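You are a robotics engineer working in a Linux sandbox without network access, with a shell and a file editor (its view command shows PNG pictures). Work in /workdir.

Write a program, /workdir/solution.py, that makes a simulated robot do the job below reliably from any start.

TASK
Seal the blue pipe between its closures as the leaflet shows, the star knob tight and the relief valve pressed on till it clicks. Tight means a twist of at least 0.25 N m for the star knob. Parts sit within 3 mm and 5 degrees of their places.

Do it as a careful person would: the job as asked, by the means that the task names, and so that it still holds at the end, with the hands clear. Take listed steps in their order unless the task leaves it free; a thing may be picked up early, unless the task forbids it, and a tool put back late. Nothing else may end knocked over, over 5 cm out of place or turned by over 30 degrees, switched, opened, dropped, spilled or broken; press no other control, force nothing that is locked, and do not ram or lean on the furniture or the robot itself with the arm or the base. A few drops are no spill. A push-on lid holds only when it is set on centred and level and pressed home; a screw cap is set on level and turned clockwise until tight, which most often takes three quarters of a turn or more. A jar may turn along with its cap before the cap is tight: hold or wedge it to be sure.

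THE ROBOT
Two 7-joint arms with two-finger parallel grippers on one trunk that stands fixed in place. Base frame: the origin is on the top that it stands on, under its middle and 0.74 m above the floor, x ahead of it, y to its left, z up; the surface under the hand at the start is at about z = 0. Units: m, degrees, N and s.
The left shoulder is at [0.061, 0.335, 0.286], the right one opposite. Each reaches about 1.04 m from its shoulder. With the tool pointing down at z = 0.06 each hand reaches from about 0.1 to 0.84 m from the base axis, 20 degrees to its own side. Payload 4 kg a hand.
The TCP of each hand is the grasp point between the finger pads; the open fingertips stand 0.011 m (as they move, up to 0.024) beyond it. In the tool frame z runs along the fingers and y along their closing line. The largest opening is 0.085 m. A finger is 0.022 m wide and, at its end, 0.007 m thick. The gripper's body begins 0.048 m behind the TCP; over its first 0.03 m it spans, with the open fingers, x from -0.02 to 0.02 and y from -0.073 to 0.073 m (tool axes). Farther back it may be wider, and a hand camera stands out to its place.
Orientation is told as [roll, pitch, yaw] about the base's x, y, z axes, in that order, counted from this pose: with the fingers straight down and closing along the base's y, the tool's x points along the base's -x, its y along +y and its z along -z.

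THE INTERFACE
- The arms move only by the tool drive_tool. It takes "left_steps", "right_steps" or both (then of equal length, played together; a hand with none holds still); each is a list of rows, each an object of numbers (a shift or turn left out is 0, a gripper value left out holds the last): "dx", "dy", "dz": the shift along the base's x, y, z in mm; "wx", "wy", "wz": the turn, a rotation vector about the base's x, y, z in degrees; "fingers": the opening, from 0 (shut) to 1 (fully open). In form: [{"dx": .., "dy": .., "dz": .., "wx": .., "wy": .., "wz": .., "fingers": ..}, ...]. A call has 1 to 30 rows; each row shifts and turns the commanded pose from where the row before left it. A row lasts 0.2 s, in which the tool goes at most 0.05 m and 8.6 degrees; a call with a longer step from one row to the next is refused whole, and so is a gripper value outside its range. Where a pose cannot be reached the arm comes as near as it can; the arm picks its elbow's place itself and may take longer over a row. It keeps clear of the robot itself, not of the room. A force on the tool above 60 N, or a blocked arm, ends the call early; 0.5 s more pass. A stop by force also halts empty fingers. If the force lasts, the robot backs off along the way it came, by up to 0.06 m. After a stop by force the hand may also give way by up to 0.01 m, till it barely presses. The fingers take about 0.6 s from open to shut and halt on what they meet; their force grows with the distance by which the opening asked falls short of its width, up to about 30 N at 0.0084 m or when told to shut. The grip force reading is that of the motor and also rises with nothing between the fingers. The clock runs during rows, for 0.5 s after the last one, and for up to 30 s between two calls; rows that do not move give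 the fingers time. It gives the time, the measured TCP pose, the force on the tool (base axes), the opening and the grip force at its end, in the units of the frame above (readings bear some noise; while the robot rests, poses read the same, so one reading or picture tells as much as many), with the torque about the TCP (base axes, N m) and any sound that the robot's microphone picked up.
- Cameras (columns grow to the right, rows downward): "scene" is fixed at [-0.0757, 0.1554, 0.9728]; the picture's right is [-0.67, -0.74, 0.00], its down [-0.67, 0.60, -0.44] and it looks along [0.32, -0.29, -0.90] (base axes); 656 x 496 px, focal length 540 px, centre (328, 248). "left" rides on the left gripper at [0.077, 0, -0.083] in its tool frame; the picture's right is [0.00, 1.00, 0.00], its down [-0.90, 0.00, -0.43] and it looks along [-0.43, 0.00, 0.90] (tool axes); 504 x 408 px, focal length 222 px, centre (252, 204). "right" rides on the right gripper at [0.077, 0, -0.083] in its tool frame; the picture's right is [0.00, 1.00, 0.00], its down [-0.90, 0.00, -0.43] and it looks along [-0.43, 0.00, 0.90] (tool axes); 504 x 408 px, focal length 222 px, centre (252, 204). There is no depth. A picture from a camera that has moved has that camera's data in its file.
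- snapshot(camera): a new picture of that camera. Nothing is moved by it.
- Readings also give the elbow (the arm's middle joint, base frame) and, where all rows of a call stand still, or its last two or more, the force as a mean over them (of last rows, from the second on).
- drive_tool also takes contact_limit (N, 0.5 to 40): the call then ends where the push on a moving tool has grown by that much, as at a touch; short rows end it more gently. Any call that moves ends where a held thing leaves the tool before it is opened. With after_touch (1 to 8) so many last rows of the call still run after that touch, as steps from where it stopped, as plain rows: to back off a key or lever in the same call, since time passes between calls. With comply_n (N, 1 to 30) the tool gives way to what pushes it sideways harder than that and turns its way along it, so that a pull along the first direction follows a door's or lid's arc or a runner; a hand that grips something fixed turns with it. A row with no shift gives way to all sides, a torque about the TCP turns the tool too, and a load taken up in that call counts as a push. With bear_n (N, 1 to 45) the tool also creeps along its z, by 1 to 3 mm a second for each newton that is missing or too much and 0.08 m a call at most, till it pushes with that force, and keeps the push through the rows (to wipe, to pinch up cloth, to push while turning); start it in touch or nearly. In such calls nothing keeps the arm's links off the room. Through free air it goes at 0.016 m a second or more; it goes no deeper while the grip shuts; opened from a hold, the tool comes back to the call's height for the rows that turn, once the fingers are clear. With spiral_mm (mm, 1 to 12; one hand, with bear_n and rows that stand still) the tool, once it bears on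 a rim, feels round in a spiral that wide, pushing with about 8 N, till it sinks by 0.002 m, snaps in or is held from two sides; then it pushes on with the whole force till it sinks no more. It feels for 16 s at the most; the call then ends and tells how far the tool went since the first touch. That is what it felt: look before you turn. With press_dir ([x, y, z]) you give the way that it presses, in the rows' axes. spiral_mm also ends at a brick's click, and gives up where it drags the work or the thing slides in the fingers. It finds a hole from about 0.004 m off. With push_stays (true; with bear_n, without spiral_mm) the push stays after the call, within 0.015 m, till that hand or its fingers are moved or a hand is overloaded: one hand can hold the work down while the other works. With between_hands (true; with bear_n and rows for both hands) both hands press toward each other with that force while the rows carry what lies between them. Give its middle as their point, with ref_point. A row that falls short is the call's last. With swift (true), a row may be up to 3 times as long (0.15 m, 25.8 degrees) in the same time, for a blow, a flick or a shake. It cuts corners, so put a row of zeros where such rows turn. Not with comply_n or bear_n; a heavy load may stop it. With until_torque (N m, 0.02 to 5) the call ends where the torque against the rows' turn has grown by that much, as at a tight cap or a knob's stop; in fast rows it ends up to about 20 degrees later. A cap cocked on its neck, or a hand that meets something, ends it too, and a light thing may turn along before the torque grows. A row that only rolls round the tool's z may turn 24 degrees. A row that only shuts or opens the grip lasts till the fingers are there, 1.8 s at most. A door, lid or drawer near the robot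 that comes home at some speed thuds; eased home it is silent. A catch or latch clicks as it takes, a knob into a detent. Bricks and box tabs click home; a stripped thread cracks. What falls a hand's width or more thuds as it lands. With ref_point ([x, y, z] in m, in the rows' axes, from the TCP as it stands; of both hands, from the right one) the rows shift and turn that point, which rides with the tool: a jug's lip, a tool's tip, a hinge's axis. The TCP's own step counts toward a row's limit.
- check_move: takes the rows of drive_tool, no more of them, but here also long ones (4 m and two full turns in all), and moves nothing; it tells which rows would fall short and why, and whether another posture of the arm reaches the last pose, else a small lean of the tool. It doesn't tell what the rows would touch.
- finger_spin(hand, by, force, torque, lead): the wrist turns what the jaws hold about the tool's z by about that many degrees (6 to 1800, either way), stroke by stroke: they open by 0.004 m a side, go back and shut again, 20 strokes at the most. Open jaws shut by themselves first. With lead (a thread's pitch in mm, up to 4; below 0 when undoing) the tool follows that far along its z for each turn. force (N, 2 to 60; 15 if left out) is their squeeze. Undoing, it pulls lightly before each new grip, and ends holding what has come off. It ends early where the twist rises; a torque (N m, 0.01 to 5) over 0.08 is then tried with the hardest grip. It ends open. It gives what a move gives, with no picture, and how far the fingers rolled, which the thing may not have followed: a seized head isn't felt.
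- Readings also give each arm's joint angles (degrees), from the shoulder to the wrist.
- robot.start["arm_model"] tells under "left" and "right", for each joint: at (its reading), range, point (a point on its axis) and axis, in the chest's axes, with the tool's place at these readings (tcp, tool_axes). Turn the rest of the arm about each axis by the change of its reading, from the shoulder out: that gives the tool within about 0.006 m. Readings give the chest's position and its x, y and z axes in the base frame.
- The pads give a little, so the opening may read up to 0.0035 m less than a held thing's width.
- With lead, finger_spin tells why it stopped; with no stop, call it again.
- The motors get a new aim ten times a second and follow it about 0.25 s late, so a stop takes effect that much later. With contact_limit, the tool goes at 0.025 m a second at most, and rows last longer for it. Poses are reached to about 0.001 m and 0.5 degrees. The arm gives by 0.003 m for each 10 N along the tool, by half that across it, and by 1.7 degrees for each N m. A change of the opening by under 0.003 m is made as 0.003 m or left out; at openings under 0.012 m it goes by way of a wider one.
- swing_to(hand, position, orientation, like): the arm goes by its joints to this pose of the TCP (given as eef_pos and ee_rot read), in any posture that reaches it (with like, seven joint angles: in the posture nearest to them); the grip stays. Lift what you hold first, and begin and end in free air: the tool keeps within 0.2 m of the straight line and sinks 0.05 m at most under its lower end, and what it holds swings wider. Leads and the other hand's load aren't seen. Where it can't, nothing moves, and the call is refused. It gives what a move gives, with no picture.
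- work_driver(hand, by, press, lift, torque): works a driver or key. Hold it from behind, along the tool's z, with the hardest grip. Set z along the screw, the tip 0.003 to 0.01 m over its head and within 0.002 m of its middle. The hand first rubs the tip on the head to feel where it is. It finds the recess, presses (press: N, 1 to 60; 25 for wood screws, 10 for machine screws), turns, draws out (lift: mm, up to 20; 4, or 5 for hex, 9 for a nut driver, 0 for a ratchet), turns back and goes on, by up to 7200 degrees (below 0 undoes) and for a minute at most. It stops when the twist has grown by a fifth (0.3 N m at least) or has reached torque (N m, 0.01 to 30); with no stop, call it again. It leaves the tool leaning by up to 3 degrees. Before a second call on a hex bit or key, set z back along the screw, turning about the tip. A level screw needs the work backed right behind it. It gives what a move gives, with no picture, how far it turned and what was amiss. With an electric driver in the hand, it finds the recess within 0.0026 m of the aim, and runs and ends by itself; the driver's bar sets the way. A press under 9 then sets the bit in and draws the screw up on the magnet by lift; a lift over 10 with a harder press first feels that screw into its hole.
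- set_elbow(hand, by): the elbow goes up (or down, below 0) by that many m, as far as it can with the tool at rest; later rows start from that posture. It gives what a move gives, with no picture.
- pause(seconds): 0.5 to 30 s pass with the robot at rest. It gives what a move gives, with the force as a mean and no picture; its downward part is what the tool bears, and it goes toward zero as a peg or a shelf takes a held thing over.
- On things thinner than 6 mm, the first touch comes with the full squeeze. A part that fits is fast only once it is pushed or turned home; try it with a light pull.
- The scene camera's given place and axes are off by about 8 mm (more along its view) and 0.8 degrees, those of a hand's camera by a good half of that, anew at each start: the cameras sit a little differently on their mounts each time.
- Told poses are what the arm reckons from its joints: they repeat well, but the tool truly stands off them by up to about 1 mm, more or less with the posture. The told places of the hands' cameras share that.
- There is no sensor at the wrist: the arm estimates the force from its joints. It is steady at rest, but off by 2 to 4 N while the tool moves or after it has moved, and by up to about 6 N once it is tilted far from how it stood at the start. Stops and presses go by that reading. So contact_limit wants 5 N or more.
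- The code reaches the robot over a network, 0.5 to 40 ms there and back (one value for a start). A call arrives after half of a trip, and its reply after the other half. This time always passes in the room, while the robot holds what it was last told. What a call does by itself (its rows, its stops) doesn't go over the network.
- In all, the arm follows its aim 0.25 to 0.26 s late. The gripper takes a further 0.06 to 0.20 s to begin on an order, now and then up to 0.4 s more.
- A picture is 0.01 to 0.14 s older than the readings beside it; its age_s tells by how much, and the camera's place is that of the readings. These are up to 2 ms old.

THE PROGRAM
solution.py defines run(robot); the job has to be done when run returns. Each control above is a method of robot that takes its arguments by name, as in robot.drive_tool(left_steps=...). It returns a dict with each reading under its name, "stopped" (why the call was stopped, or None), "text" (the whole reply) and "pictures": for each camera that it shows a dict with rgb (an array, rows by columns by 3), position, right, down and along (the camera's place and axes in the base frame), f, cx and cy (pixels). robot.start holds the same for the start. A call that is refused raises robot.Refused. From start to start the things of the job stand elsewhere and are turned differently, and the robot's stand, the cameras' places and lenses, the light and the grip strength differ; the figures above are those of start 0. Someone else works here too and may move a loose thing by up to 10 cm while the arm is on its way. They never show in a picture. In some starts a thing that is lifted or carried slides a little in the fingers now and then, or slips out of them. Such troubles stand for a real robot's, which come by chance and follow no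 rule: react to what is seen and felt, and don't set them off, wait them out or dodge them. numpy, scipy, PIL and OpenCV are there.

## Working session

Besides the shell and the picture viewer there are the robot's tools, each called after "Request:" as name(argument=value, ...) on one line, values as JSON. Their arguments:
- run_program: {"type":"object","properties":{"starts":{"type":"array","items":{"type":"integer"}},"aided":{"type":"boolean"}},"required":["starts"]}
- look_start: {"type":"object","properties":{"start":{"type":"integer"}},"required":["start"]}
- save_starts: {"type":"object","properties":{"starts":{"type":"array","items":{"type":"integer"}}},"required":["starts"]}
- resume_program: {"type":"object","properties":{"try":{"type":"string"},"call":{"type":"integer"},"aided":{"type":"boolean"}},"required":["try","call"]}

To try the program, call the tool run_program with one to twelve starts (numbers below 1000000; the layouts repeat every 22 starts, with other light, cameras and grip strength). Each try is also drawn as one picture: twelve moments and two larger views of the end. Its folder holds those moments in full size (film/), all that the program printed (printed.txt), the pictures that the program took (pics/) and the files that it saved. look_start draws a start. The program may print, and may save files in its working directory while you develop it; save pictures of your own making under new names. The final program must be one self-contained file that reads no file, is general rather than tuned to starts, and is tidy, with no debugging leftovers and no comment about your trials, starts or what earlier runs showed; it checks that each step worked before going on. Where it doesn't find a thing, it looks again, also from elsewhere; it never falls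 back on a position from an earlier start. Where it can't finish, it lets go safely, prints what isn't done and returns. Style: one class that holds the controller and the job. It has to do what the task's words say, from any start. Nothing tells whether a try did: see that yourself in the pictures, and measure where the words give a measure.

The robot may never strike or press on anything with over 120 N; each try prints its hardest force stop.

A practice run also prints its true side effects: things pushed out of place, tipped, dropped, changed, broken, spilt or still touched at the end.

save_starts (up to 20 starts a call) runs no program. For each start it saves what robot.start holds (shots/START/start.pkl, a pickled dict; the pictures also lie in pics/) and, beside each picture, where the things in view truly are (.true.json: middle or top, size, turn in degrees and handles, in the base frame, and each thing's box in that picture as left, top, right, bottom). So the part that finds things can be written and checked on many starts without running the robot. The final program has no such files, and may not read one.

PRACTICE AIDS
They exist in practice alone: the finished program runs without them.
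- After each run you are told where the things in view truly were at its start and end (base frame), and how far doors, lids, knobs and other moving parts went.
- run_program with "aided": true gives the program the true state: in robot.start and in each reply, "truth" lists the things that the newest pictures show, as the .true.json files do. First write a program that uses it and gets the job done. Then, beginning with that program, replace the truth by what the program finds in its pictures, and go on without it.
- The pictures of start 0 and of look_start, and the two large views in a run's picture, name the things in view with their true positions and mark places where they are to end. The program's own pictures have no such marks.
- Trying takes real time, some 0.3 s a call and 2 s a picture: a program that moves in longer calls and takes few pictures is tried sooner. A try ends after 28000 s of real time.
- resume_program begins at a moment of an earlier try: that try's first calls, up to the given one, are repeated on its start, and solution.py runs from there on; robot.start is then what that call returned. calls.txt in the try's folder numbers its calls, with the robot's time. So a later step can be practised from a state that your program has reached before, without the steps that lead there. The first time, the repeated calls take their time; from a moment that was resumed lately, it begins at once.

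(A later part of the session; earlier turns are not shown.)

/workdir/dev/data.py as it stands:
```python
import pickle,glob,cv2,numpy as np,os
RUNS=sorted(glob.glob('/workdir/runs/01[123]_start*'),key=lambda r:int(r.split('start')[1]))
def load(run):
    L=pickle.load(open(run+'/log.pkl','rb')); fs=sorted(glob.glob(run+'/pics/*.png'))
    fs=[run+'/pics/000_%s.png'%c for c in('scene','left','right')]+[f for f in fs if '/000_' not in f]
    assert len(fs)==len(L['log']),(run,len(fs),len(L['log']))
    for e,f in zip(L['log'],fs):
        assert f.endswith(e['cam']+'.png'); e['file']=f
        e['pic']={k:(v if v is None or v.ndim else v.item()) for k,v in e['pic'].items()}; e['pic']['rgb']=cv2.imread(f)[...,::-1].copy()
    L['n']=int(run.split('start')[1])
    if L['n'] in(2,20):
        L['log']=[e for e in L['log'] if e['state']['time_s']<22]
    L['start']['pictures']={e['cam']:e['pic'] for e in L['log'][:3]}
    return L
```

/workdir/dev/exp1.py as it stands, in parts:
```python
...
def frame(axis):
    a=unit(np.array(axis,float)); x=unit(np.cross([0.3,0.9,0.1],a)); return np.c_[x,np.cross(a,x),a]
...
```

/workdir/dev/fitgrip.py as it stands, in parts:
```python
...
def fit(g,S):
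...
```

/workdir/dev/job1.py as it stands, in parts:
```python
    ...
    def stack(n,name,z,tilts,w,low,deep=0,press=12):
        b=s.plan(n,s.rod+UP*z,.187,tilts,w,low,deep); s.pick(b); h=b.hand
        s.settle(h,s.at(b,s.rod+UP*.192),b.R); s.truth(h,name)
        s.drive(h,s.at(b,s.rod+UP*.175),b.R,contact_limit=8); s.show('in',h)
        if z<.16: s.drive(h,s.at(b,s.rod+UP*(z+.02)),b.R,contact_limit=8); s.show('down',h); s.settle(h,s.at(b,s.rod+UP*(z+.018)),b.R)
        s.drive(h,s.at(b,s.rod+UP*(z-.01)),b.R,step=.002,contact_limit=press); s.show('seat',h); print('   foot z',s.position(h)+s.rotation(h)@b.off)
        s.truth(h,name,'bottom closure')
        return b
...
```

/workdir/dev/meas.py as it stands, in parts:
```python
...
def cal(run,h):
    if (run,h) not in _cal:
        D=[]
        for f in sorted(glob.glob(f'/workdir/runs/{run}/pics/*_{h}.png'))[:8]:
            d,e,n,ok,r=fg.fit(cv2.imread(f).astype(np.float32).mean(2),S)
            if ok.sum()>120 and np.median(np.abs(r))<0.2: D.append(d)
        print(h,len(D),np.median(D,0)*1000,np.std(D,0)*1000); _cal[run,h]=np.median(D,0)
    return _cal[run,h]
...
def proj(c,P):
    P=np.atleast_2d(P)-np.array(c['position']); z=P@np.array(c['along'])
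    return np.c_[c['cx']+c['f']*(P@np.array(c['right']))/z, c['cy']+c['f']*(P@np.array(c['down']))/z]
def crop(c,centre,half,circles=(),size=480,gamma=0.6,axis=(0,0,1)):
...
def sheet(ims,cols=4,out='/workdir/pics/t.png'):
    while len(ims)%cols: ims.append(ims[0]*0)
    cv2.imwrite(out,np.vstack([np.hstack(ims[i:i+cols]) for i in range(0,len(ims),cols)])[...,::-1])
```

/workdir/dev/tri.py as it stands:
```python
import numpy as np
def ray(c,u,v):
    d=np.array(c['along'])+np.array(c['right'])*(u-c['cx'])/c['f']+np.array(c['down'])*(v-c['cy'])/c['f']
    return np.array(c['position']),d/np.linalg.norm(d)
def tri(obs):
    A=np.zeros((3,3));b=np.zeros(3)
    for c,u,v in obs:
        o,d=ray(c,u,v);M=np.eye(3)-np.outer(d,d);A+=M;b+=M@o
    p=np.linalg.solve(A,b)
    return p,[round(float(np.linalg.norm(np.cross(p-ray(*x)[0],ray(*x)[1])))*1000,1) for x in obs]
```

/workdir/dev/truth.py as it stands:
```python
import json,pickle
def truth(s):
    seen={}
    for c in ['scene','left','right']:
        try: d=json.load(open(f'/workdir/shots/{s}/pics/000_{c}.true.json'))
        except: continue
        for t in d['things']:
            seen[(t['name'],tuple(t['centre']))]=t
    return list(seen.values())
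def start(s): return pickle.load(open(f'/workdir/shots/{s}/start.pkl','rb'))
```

```bash
cd /workdir/dev && cat > cache.py <<'E'
from data import *
import fitgrip as fg
from scipy.spatial.transform import Rotation as Rot
S=np.load('S.npy')+[0,0,.0015]
C={}
for run in RUNS:
    L=load(run)
    for h in('left','right'):
        D=[fg.fit(e['pic']['rgb'].astype(np.float32).mean(2),S) for e in L['log'] if e['cam']==h]
        C[L['n'],h]=np.median([d[0] for d in D],0)
pickle.dump(C,open('cal.pkl','wb'))
E
python3 cache.py; cat >> data.py <<'E'
import fitgrip as fg
from scipy.spatial.transform import Rotation as Rot
def cam(L,e):
    c=dict(e['pic']); c['cx']-=.5;c['cy']-=.5
    if e['cam']=='scene': return c
    d=pickle.load(open('/workdir/dev/cal.pkl','rb'))[L['n'],e['cam']]; A=np.array([c['right'],c['down'],c['along']]); T=A.T@fg.A0
    c['position']=np.array(c['position'])+T@d[:3]
    c['right'],c['down'],c['along']=Rot.from_rotvec(d[3:6]).as_matrix()@A
    return c
E
cat > c2.py <<'E'
from data import *
from meas import proj,crop,sheet
import sys
name,half=sys.argv[1],float(sys.argv[2]); ims=[]
for run in RUNS:
    L=load(run)
    for t in L['truth']:
        if t['name']!=name: continue
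        for e in L['log']:
            if e['target'] is not None and np.linalg.norm(e['target'][:2]-t['centre'][:2])<.002:
                im=crop(cam(L,e),t['centre'],half,size=int(sys.argv[3]),gamma=.8); cv2.putText(im,'%d t%d y%d'%(L['n'],t['tilt'],t['yaw']),(3,12),0,.45,(255,0,255)); ims.append(im)
sheet(ims[:int(sys.argv[4])*int(sys.argv[5])],int(sys.argv[4]),sys.argv[6])
E
python3 c2.py 'relief valve' .03 240 7 2 ../pics/a.png; python3 c2.py 'star knob' .03 240 7 2 ../pics/b.png;  python3 c2.py 'pipe seal' .03 240 7 2 ../pics/c.png; python3 -c "
import cv2,numpy as np
cv2.imwrite('../pics/t.png',np.vstack([cv2.imread('../pics/%s.png'%c) for c in 'abc']))"
```

```text
(no output)
```

View /workdir/pics/t.png

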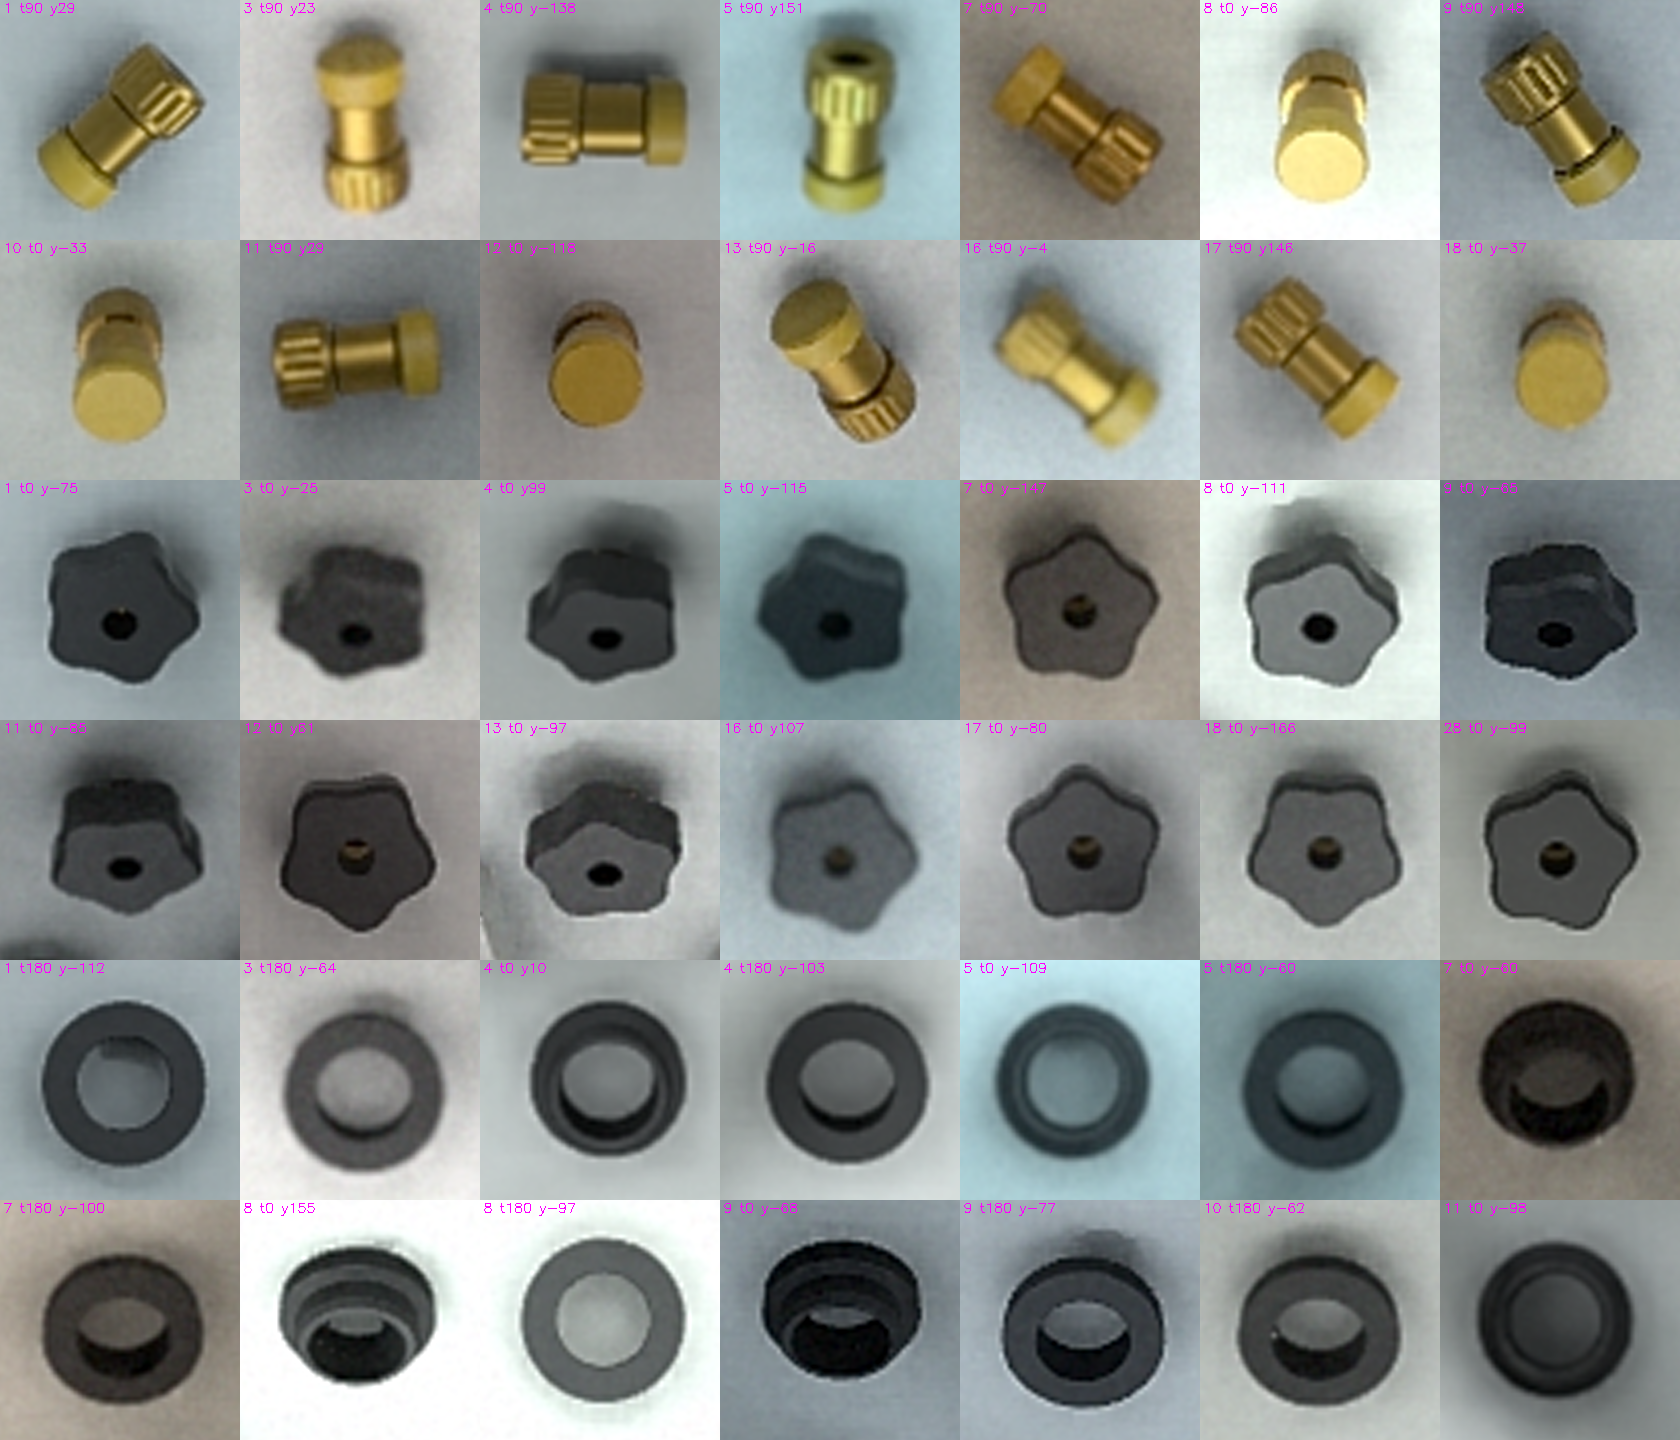

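```bash
cd /workdir/dev && cat > c3.py <<'E'
from data import *
from meas import proj
from collections import defaultdict
st=defaultdict(list)
def wb(rgb):
    x=rgb[::4,::4].reshape(-1,3).astype(np.float32)+4; g=x.mean(1); x=x[(g>np.median(g))&(x.max(1)<257)]
    c=np.log(x/x.mean(1,keepdims=True)); m=np.zeros(3)
    for s in(.15,.08,.04,.04):
        w=np.exp(-((c-m)**2).sum(1)/s**2/2)+1e-12; m=w@c/w.sum()
    return np.exp(m)
for run in RUNS:
    L=load(run)
    for e in L['log']:
        if e['target'] is None or e['distance']>.31: continue
        c=cam(L,e); rgb=cv2.GaussianBlur(c['rgb'].astype(np.float32),(0,0),.8)+4; rgb/=wb(c['rgb']); g=rgb.mean(2)
        for t in L['truth']:
            if np.linalg.norm(e['target'][:2]-t['centre'][:2])>.002: continue
            p=np.array(t['centre']); n=t['name']; a=np.radians(np.arange(0,360,15)); ring=np.c_[np.cos(a),np.sin(a),0*a]
            if n=='pipe seal': P=p+.0155*ring
            elif n=='star knob': P=p+.011*ring+[0,0,.008]
            elif n=='top closure': P=p+.02*ring
            elif n=='test pipe': P=p+np.outer(np.linspace(-.05,.05,24),[0,0,1])+.014*ring[np.arange(24)*7%24]
            elif n=='filler core': P=p+np.outer(np.linspace(-.05,.04,24),[0,0,1])+.007*ring[np.arange(24)*7%24]
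            elif n=='relief valve': P=p+.007*ring
            elif n=='core peg': P=p*[1,1,0]+.024*ring+[0,0,.008]
            elif n=='bottom closure':
                y=np.radians(t['yaw']); P=p*[1,1,0]+[.052*np.cos(y),.052*np.sin(y),.026]+.005*ring; n='nipple'
            else: continue
            def S(P):
                u=np.rint(proj(c,P)).astype(int).clip(0,[503,407]); return rgb[u[:,1],u[:,0]]
            v=S(P); b=S(p*[1,1,0]+(.045 if n!='nipple' else .1)*ring); bg=np.percentile(b.mean(1),60)
            for k,x in((n,v),('around',b)):
                f=np.c_[np.log(x[:,0]/x[:,1]),np.log(x[:,1]/x[:,2]),x.mean(1)/bg]
                st[k].append(np.median(f,0))
for k,v in st.items():
    v=np.array(v); print(k,len(v)); print(np.round(np.percentile(v,[0,10,50,90,100],axis=0).T,2))
E
python3 c3.py
```

```text
nipple 43
[[-0.    0.13  0.2   0.26  0.29]
 [ 0.03  0.27  0.45  0.75  0.82]
 [ 0.31  0.36  0.46  0.77  1.3 ]]
around 157
[[-0.03 -0.01 -0.    0.    0.06]
 [-0.04 -0.01 -0.    0.    0.01]
 [ 0.86  0.93  0.98  0.99  1.  ]]
filler core 14
[[0.07 0.08 0.09 0.1  0.1 ]
 [0.2  0.22 0.23 0.25 0.25]
 [0.56 0.61 0.73 0.87 0.9 ]]
core peg 14
[[-0.43 -0.4  -0.23 -0.19 -0.18]
 [-0.32 -0.31 -0.25 -0.22 -0.21]
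 [ 0.36  0.37  0.43  0.45  0.46]]
test pipe 15
[[-0.45 -0.42 -0.33 -0.06 -0.05]
 [-0.44 -0.43 -0.38 -0.07 -0.06]
 [ 0.26  0.3   0.35  0.47  0.53]]
pipe seal 27
[[-0.04 -0.01  0.    0.02  0.04]
 [-0.05 -0.04 -0.02 -0.01  0.01]
 [ 0.1   0.14  0.22  0.27  0.32]]
top closure 15
[[0.97 0.99 1.03 1.06 1.07]
 [0.22 0.25 0.26 0.29 0.29]
 [0.33 0.37 0.47 0.56 0.58]]
star knob 14
[[-0.08 -0.03  0.    0.01  0.03]
 [-0.06 -0.05 -0.02 -0.02 -0.01]
 [ 0.19  0.23  0.35  0.4   0.43]]
relief valve 15
[[0.2  0.2  0.24 0.27 0.28]
 [0.6  0.68 0.8  0.95 1.05]
 [0.32 0.38 0.47 0.64 0.66]]
```

```bash
cd /workdir/dev && cat > c4.py <<'E'
from data import *
from meas import proj,crop,sheet
import sys
ims=[]
for run in RUNS:
    L=load(run)
    for t in L['truth']:
        if t['name']!='bottom closure': continue
        for e in L['log']:
            if e['target'] is not None and np.linalg.norm(e['target'][:2]-t['centre'][:2])<.002:
                c=cam(L,e); y=np.radians(t['yaw']); R=np.array([[np.cos(y),-np.sin(y),0],[np.sin(y),np.cos(y),0],[0,0,1]])
                X,Y=np.meshgrid(np.arange(-100,100,.5)+.25,np.arange(60,-60,-.5)-.25); P=np.stack([X,Y,0*X+20],-1).reshape(-1,3)/1000@R.T+np.array(t['centre'])*[1,1,0]
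                u=proj(c,P).reshape(*X.shape,2).astype(np.float32); ims.append(cv2.remap(c['rgb'],u[...,0],u[...,1],cv2.INTER_CUBIC))
print(len(ims))
g=np.stack([i/np.median(i,(0,1)) for i in ims]); m=np.median(g,0)
cv2.imwrite('../pics/a.png',cv2.resize(np.clip(m*170,0,255).astype(np.uint8)[...,::-1],None,fx=4,fy=4,interpolation=cv2.INTER_CUBIC))
sheet(ims[:20],4,'../pics/b.png')
cv2.imwrite('../pics/t.png',np.vstack([cv2.imread('../pics/%s.png'%c) for c in 'ab']))
E
python3 c4.py
```

```text
43
```

View /workdir/pics/t.png

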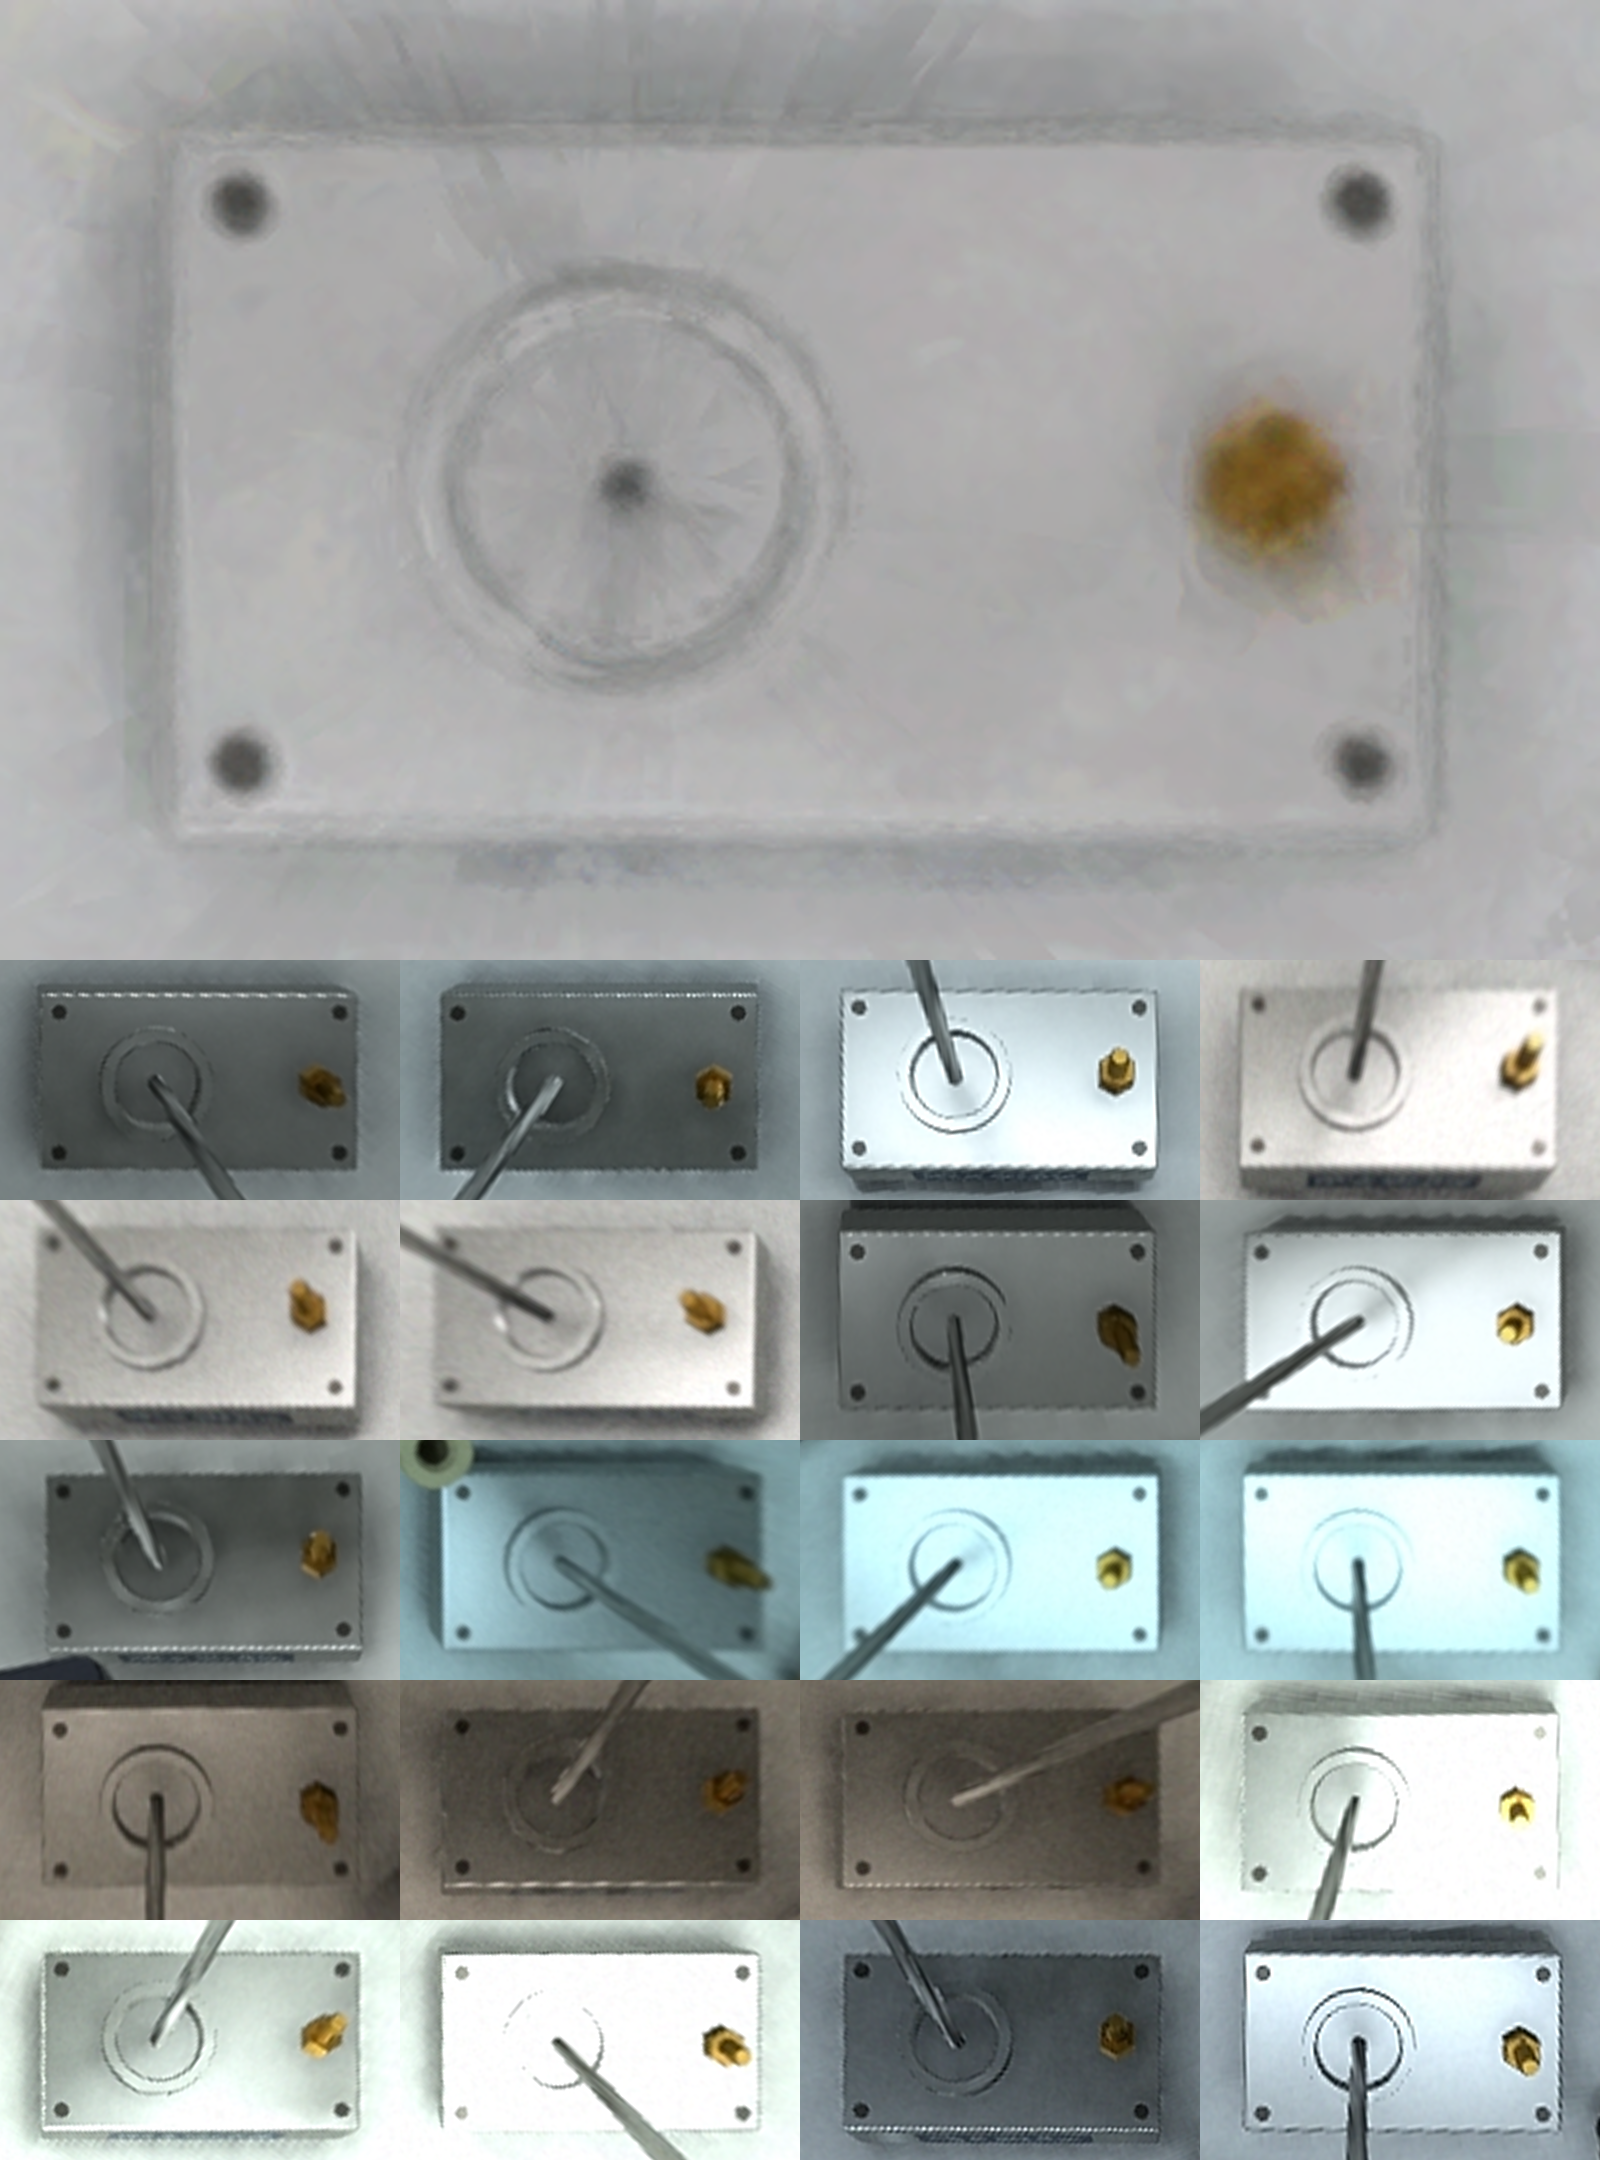

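```bash
cd /workdir/dev && cat > vis1.py <<'E'
from types import SimpleNamespace as Bag
import cv2
import numpy as np
from scipy.spatial.transform import Rotation

def unit(v):
    return v / np.maximum(np.linalg.norm(v, axis=-1, keepdims=True), 1e-12)

def lathe(*profile, x=0.0, y=0.0, sides=36):
    angle = np.pi / 2 + np.arange(sides) * 2 * np.pi / sides
    return np.vstack([np.c_[x + r * np.cos(angle), y + r * np.sin(angle), np.full(sides, z)] for r, z in profile]) / 1000

def block(xs, ys, zs):
    return np.stack(np.meshgrid(xs, ys, zs), -1).reshape(-1, 3) / 1000

def project(view, points):
    local = (points - view.origin) @ view.axes.T
    return local[..., :2] / np.maximum(local[..., 2:], 1e-3) * view.focal + view.middle

def sample(image, pixels):
    flat = pixels.reshape(len(pixels), -1, 2).astype(np.float32)
    return cv2.remap(image, flat, None, cv2.INTER_LINEAR, borderMode=cv2.BORDER_REPLICATE).reshape(pixels.shape[:-1] + image.shape[2:])

def hull(view, corners):
    pixels = project(view, corners)
    order = cv2.convexHull(pixels.astype(np.float32), returnPoints=False)[:, 0]
    order = np.append(order, order[0])
    edges = np.diff(pixels[order], axis=0)
    return Bag(corners=corners[order], pixels=pixels[order], lengths=np.linalg.norm(edges, axis=1), normals=unit(edges[:, ::-1] * (1, -1)))

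def within(ring, pixels):
    return (pixels @ ring.normals.T - (ring.pixels[:-1] * ring.normals).sum(1)).max(1) < 0

def along(ring, step):
    ends = np.append(0, np.cumsum(ring.lengths))
    marks = np.linspace(0, ends[-1], int(np.clip(ends[-1] / step, 8, 120)), endpoint=False) + 1e-6
    points = np.stack([np.interp(marks, ends, ring.corners[:, k]) for k in range(3)], 1)
    return points, ring.normals[np.searchsorted(ends, marks).clip(1, len(ring.normals)) - 1]

def develop(c):
    view = Bag(origin=np.array(c['position']), axes=np.array([c['right'], c['down'], c['along']]), focal=c['f'], middle=np.array([c['cx'], c['cy']]))
    rgb = c['rgb'].astype(np.float32) + 4
    some = rgb[::4, ::4].reshape(-1, 3)
    some = some[(some.mean(1) >= np.median(some.mean(1))) & (some.max(1) < 257)]
    tints, cast = np.log(some / some.mean(1, keepdims=True)), np.zeros(3)
    for spread in (0.2, 0.1, 0.05, 0.05):
        weights = np.exp(-((tints - cast) ** 2).sum(1) / spread ** 2) + 1e-12
        cast = weights @ tints / weights.sum()
    view.rgb = cv2.GaussianBlur(rgb / (np.exp(cast) * np.average(some.mean(1), weights=weights)).astype(np.float32), (0, 0), 0.6)
    return view

TINTS = {"red": (1.0, 0.26), "blue": (-0.3, -0.32), "cream": (0.09, 0.23), "brass": (0.23, 0.7)}

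def likeness(rgb, colour):
    logs = np.log(rgb)
    tint = logs[..., :2] - logs[..., 1:]
    if colour == "black":
        return -logs.mean(-1) / 0.6 - 2 * np.linalg.norm(tint, axis=-1)
    typical = np.array(TINTS[colour]); size = np.linalg.norm(typical)
    share = tint @ typical / size ** 2
    aside = np.abs(tint @ (typical[::-1] * (1, -1))) / size ** 2
    return np.clip(np.minimum(share - aside, 3.0 - share), 0, 1)

def outline(view, bodies, centre, turn):
    found, front = [], []
    for body in bodies:
        rings = [hull(view, centre + piece @ turn.T) for piece in body.pieces]
        for ring in rings:
            points, normals = along(ring, 2.5)
            pixels = project(view, points)
            keep = np.ones(len(points), bool)
            for other in rings:
                if other is not ring:
                    keep &= within(other, pixels) == body.hollow
            for other in front:
                keep &= ~within(other, pixels)
            found.append((body.colour, points[keep], normals[keep] * (-1 if body.hollow else 1)))
        if body.opaque:
            front += rings
    return [f for f in found if len(f[1])]

def edges(view, colour, pixels, normals, reach):
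    steps = np.arange(-reach - 2, reach + 2.1, 0.5)
    rays = pixels[:, None] + normals[:, None] * steps[:, None]
    sideways = 0.7 * normals[:, None, ::-1] * (1, -1)
    rgb = (sample(view.rgb, rays + sideways) + sample(view.rgb, rays - sideways)) / 2
    slope = np.linalg.norm(rgb[:, 2:] - rgb[:, :-2], axis=2)
    if colour is None:
        drop = np.clip(slope[:, 3:-3] / rgb[:, 4:-4].mean(2) / 0.12, 0, 1)
    else:
        like = likeness(rgb, colour)
        drop = np.clip(like[:, :-8] - like[:, 8:], 0, 1)
    rows = np.arange(len(pixels))[:, None]
    best = (slope[:, 3:-3] * drop * np.exp(-(steps[4:-4] / reach) ** 2 / 2)).argmax(1)[:, None]
    near = best + 3 + np.arange(-3, 4)
    peak = slope[rows, near]
    peak = np.maximum(peak - 0.6 * peak.max(1, keepdims=True), 0) + 1e-9
    return (peak * steps[near + 1]).sum(1) / peak.sum(1), drop[rows, best][:, 0]

def fit(views, bodies, centre, turn, spread, reaches=(5, 3, 2), frame=np.eye(3), hidden=None):
    prior = np.kron(np.eye(2), frame.T) / np.array(spread)[:, None]
    moved = np.zeros(6)
    for reach in reaches:
        rates, gaps, trust, tags = [], [], [], []
        for view in views:
            for k,(colour, points, normals) in enumerate(outline(view, bodies, centre, turn)):
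                pixels = project(view, points)
                seen = np.all((pixels > 2) & (pixels < np.array(view.rgb.shape[1::-1]) - 3), 1)
                if not seen.any(): continue
                points, normals, pixels = points[seen], normals[seen], pixels[seen]
                gap, drop = edges(view, colour, pixels, normals, reach)
                depth = (points - view.origin) @ view.axes[2]
                rate = np.c_[normals * view.focal, -((pixels - view.middle) * normals).sum(1)] @ view.axes / depth[:, None]
                rates.append(np.hstack([rate, np.cross(points - centre, rate)])); gaps.append(gap); trust.append(np.clip(2 * drop - 0.4, 0, 1)); tags.append(points)
        if not rates: return None
        rates, gaps, trust = map(np.concatenate, (rates, gaps, trust))
        step = np.zeros(6)
        for scale in (reach, 0.5 * reach, 0.3 * reach, 0.3 * reach):
            weights = trust / (1 + ((gaps - rates @ step) / scale) ** 2)
            normal = rates.T @ (rates * weights[:, None]) + prior.T @ prior
            step = np.linalg.solve(normal, rates.T @ (weights * gaps) - prior.T @ prior @ moved)
        moved = moved + step
        centre, turn = centre + step[:3], Rotation.from_rotvec(step[3:]).as_matrix() @ turn
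    left = gaps - rates @ step
    return Bag(centre=centre, turn=turn, left=left, trust=trust, points=np.vstack(tags), quality=np.mean(trust * np.exp(-(left / 0.9) ** 2)))

def body(colour,*pieces,hollow=False,opaque=False): return Bag(colour=colour,pieces=pieces,hollow=hollow,opaque=opaque)
E
cat > g1.py <<'E'
from data import *
from vis1 import *
import sys
np.set_printoptions(precision=2,suppress=True,linewidth=200)
def zr(d): return Rotation.from_euler('z',d,degrees=True).as_matrix()
def plate(p): return [body(None,lathe((p['rr'],20),(p['rr'],184),(3,187),x=p['rx']),opaque=True),
   body('brass',lathe((p['hex'],20),(p['hex'],p['hh']),x=p['nx'],sides=6),lathe((p['nr'],26),(p['nr'],p['nh']-2),(p['nr']-1.5,p['nh']),x=p['nx'],sides=16),opaque=True),
   body('black',*[lathe((p['hr'],p['hz']),x=a*p['hx'],y=b*p['hy'],sides=16) for a in(-1,1) for b in(-1,1)]),
   body(None,block((-p['L'],p['L']),(-p['W'],p['W']),(p['z'],)))]
P0=dict(rr=4,rx=-22,hex=10,hh=26,nx=59,nr=5,nh=40,hr=4,hz=20,hx=70,hy=35,L=79.5,W=44.5,z=19.5)
if __name__=='__main__':
  for run in RUNS:
    L=load(run)
    for t in L['truth']:
        if t['name']!='bottom closure': continue
        for e in L['log']:
            if e['target'] is not None and np.linalg.norm(e['target'][:2]-t['centre'][:2])<.002:
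                v=develop(cam(L,e)); c=np.array(t['centre'])*[1,1,0]; out=[]
                for B in(plate(P0),plate(P0)[2:3],plate(P0)[3:]):
                    r=fit([v],B,c,zr(t['yaw']),[.01,.01,1e-6,1e-6,1e-6,.1]); out+=[(r.centre-c)[:2]*1000,round(np.degrees(np.arctan2(r.turn[1,0],r.turn[0,0]))-t['yaw'],1).item(),round(r.quality,2).item()]
                r=fit([v],plate(P0),c,zr(t['yaw']),[.01,.01,.01,1e-6,1e-6,.1])
                print(L['n'],e['cam'],round(v.focal,1),*out,'free z',(r.centre-c)*1000,'cam',(v.origin-c)*1000,e['state'][e['cam']+'_ee_rot'])
E
python3 g1.py
```

```text
1 left 222.3 [ 1.09 -0.21] -0.2 0.79 [1.44 0.05] -0.1 0.82 [ 0.95 -0.07] -0.1 0.84 free z [ 1.36  0.11 -0.64] cam [ -89.19 -123.72  288.  ] [-0.2, -0.1, 54.3]
1 right 222.3 [ 1.61 -0.3 ] 0.1 0.73 [ 1.99 -0.54] 0.1 0.82 [ 1.44 -0.22] 0.0 0.85 free z [ 1.99 -0.44 -0.74] cam [-145.27   42.14  290.95] [0.1, 0.2, -16.7]
1 right 222.3 [-0.61 -0.49] 0.0 0.71 [-0.85 -0.69] 0.0 0.86 [-0.29 -0.83] 0.0 0.62 free z [-2.04 -1.3  -3.56] cam [139.7   61.   289.97] [0.1, -0.1, -157.7]
3 right 222.3 [-0.96 -1.24] -0.5 0.64 [-1.8  -1.28] -0.5 0.6 [-0.98 -0.71] -0.5 0.75 free z [-2.11 -1.17 -1.34] cam [222.83 -14.81 254.34] [0.4, -15.2, 176.9]
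3 right 222.3 [-1.27 -2.79] -0.4 0.71 [-1.58 -3.39] -0.5 0.7 [-1.42 -2.31] -0.4 0.74 free z [-0.22 -1.46  2.19] cam [143.4  169.37 254.44] [0.3, -15.0, -129.6]
3 right 222.3 [-0.64 -3.71] -0.5 0.63 [-0.78 -4.28] -0.6 0.6 [-1.18 -2.87] -0.7 0.74 free z [-0.18 -2.17  1.92] cam [ 74.08 209.3  254.72] [0.1, -15.1, -108.7]
4 left 222.3 [-0.62  1.35] 0.0 0.83 [-0.93  1.33] 0.0 0.9 [-0.59  0.97] 0.0 0.88 free z [-1.67  1.41 -1.27] cam [212.19   7.78 245.02] [0.1, -14.8, -179.4]
4 right 222.3 [-1.06 -0.44] 0.2 0.73 [-0.78 -0.34] 0.1 0.69 [-0.78 -0.43] 0.2 0.72 free z [-1.71  0.78 -3.76] cam [  68.27 -142.77  296.73] [-0.2, 0.1, 116.3]
4 right 222.3 [-1.37 -1.5 ] 0.6 0.75 [-0.48 -1.39] 0.4 0.77 [-1.49 -1.84] 0.5 0.9 free z [-1.02 -1.42 -0.6 ] cam [-157.66  -20.76  296.53] [-0.2, 0.1, 7.3]
5 right 222.3 [-1.31 -1.73] 0.0 0.69 [-1.06 -2.97] -0.3 0.56 [-1.3  -1.51] 0.1 0.69 free z [-1.43 -2.03 -0.43] cam [ 65.89 212.4  247.52] [0.0, -15.0, -105.7]
5 right 222.3 [-2.2   0.11] 0.1 0.69 [-2.39 -0.58] 0.3 0.59 [-2.29 -0.3 ] 0.1 0.68 free z [-3.35  0.62 -3.18] cam [143.18 -71.61 297.63] [0.2, -0.1, 155.8]
5 right 222.3 [-1.85 -0.89] -0.0 0.7 [-2.18 -1.84] 0.0 0.61 [-1.59 -1.54] -0.0 0.76 free z [-2.79 -1.37 -2.09] cam [144.4   70.04 299.01] [-0.1, 0.1, -152.0]
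7 left 222.3 [ 0.74 -0.41] 0.2 0.78 [ 0.16 -0.31] 0.3 0.86 [0.89 0.14] 0.3 0.78 free z [-0.93 -0.4  -1.93] cam [218.51  15.07 247.05] [0.0, -15.1, -178.2]
7 left 222.3 [ 1.55 -1.09] 0.5 0.65 [ 1.84 -1.73] 0.3 0.73 [ 1.46 -0.53] 0.5 0.72 free z [ 1.87 -1.36 -0.67] cam [-117.47  103.24  296.63] [0.1, 0.3, -44.3]
7 left 222.3 [ 1.08 -0.96] 0.2 0.67 [ 0.93 -1.75] 0.1 0.54 [ 0.86 -0.99] 0.3 0.79 free z [ 1.25 -1.54 -1.08] cam [-52.01 148.61 296.17] [-0.2, -0.1, -73.3]
8 left 222.3 [-0.62  1.98] -0.0 0.63 [-0.51  1.73] 0.1 0.51 [-0.6   1.88] -0.0 0.61 free z [-0.76  2.65 -1.63] cam [  43.2  -144.54  290.33] [0.1, 0.0, 107.5]
8 left 222.3 [-0.91 -0.06] 0.2 0.8 [-0.81 -0.5 ] -0.1 0.84 [-0.75  0.05] 0.2 0.88 free z [-0.92 -0.09 -0.04] cam [ 23.4  149.88 290.31] [0.0, 0.1, -98.4]
8 left 222.3 [-1.55  0.91] 0.2 0.67 [-1.93  0.91] 0.1 0.65 [-1.27  1.13] 0.4 0.67 free z [-2.33  1.2  -2.35] cam [146.12 -37.49 290.74] [0.2, -0.2, 166.3]
9 left 222.3 [-0.61 -1.  ] -0.2 0.75 [-0.35 -0.82] -0.2 0.9 [-0.57 -1.23] -0.2 0.85 free z [-0.2  -0.53 -0.94] cam [-120.16 -107.43  293.23] [0.2, -0.2, 42.1]
9 left 222.3 [-1.51 -1.72] -0.3 0.73 [-1.52 -1.94] -0.2 0.88 [-1.32 -2.  ] -0.2 0.57 free z [-3.16 -2.32 -3.69] cam [146.59  64.15 293.72] [0.1, -0.2, -155.8]
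9 left 222.3 [-0.45 -1.33] -0.2 0.75 [ 0.09 -1.53] -0.1 0.91 [-0.57 -1.16] -0.3 0.83 free z [-0.33 -1.33 -0.15] cam [-159.07   23.76  294.04] [0.0, 0.1, -8.2]
10 right 222.3 [ 0.51 -0.23] -0.5 0.77 [ 0.99 -0.15] -0.2 0.77 [0.6  0.04] -0.7 0.8 free z [ 0.85 -0.58 -0.58] cam [-163.37  138.89  246.15] [-0.1, -14.9, -40.4]
10 right 222.3 [-0.7   0.15] 0.1 0.72 [-0.53  0.63] -0.0 0.85 [-0.43 -0.03] 0.0 0.73 free z [-0.62  0.57 -0.64] cam [ -40.59 -148.47  294.7 ] [0.0, -0.1, 75.2]
10 right 222.3 [-1.29  0.15] -0.1 0.78 [-1.35  0.58] -0.0 0.83 [-1.02  0.11] -0.2 0.79 free z [-1.57  0.63 -0.92] cam [  57.59 -142.64  293.7 ] [0.2, -0.2, 112.3]
11 left 222.3 [-1.2   1.44] -0.1 0.73 [-1.35  1.63] -0.2 0.83 [-1.34  0.96] -0.1 0.75 free z [-2.84  2.59 -2.4 ] cam [ 190.28 -104.02  245.99] [-0.2, -15.0, 152.2]
11 left 222.3 [-0.74  0.99] -0.3 0.63 [-1.04  0.61] -0.1 0.76 [-0.54  1.04] -0.4 0.64 free z [-1.69 -1.17 -3.33] cam [ 89.47 199.23 246.18] [-0.3, -15.1, -113.4]
11 left 222.3 [-0.79  0.66] 0.0 0.66 [-0.84  0.93] -0.1 0.75 [-0.64  0.5 ] 0.3 0.59 free z [-1.7  -0.42 -3.46] cam [ 89.74 127.91 295.58] [0.0, 0.2, -124.0]
12 left 222.3 [1.21 0.84] 0.5 0.69 [1.31 0.46] 0.4 0.67 [1.36 1.03] 0.6 0.76 free z [ 1.49  1.67 -1.68] cam [ -41.29 -151.95  295.25] [0.1, 0.1, 74.3]
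12 left 222.3 [ 0.48 -0.36] 0.5 0.78 [ 0.08 -0.31] 0.5 0.93 [ 0.67 -0.16] 0.5 0.77 free z [-1.06 -0.27 -1.77] cam [215.66 -30.4  245.35] [-0.2, -14.8, 172.1]
12 left 222.3 [ 0.23 -0.61] 0.3 0.7 [ 0.28 -0.6 ] 0.5 0.89 [ 0.38 -0.72] 0.2 0.59 free z [-1.22 -1.24 -3.71] cam [147.12  55.7  294.45] [0.2, 0.0, -159.4]
13 right 222.3 [ 0.04 -0.06] 0.6 0.8 [-0.08  0.21] 0.4 0.78 [ 0.51 -0.09] 0.4 0.88 free z [-0.11  0.66 -1.95] cam [  25.03 -161.37  301.38] [0.0, 0.1, 100.8]
13 right 222.3 [-0.92 -0.73] 0.5 0.76 [-1.14 -0.61] 0.4 0.9 [-0.83 -0.93] 0.5 0.69 free z [-2.75  0.98 -3.08] cam [ 173.64 -141.42  251.71] [0.3, -14.7, 142.3]
13 right 222.3 [-1.47 -1.26] 0.4 0.71 [-1.26 -1.25] 0.4 0.89 [-1.5  -1.13] 0.4 0.61 free z [-3.13 -1.36 -4.09] cam [159.32  26.5  302.07] [0.0, 0.0, -168.5]
16 left 222.3 [-0.09 -3.09] 0.3 0.68 [ 0.07 -3.15] 0.0 0.61 [-0.18 -3.11] 0.3 0.75 free z [ 0.52 -4.46 -3.02] cam [-66.95 143.71 298.41] [-0.3, 0.0, -65.5]
16 right 222.3 [-1.27  0.61] -0.1 0.66 [-2.3   0.92] -0.4 0.45 [-1.1   0.64] -0.0 0.76 free z [-1.04  0.56  0.42] cam [157.91 -26.65 304.07] [0.0, 0.1, 170.3]
16 right 222.3 [-1.43  0.29] 0.5 0.65 [-2.57 -0.23] -0.1 0.65 [-1.32  0.73] 0.6 0.76 free z [-1.19  0.35  0.43] cam [152.49  50.81 303.86] [0.1, -0.1, -161.8]
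17 right 222.3 [-0.69 -1.12] -0.5 0.58 [-0.22 -1.12] -0.4 0.72 [-1.9  -0.27] -0.6 0.53 free z [-3.72 -2.25 -7.26] cam [155.05  44.73 299.53] [0.2, 0.2, -165.5]
17 right 222.3 [0.64 2.52] -0.7 0.64 [0.57 2.38] -0.4 0.77 [1.13 2.61] -0.8 0.64 free z [ 0.36  4.38 -4.5 ] cam [  37.81 -157.94  300.53] [-0.2, 0.0, 101.6]
17 right 222.3 [ 1.46 -0.43] -0.4 0.6 [ 2.18 -0.34] -0.4 0.7 [ 0.95 -0.31] -0.5 0.66 free z [ 4.58  0.24 -4.93] cam [-153.2   -55.31  299.81] [0.0, -0.1, 17.5]
18 right 222.3 [ 0.11 -1.59] -0.5 0.82 [-0.08 -1.66] -0.4 0.88 [-0.06 -1.17] -0.7 0.88 free z [-0.62 -1.98 -1.02] cam [196.37 101.55 244.36] [0.2, -14.9, -152.9]
28 right 222.3 [-0.38  0.23] 0.4 0.63 [-0.07 -0.03] 0.5 0.87 [-0.82  0.17] 0.7 0.74 free z [-0.24 -0.2  -0.72] cam [-61.22 151.73 298.96] [0.0, -0.1, -68.9]
28 left 222.3 [0.87 0.22] 0.5 0.78 [1.87 0.66] 0.5 0.71 [0.66 0.18] 0.5 0.86 free z [0.84 0.21 0.05] cam [-151.62  -40.47  291.36] [0.2, -0.1, 14.9]
28 left 222.3 [-0.22 -0.6 ] 0.6 0.7 [-0.55 -0.72] 0.4 0.71 [-0.06 -0.43] 0.7 0.6 free z [-1.89 -1.17 -3.89] cam [144.75  63.28 291.46] [-0.1, 0.1, -156.5]
```

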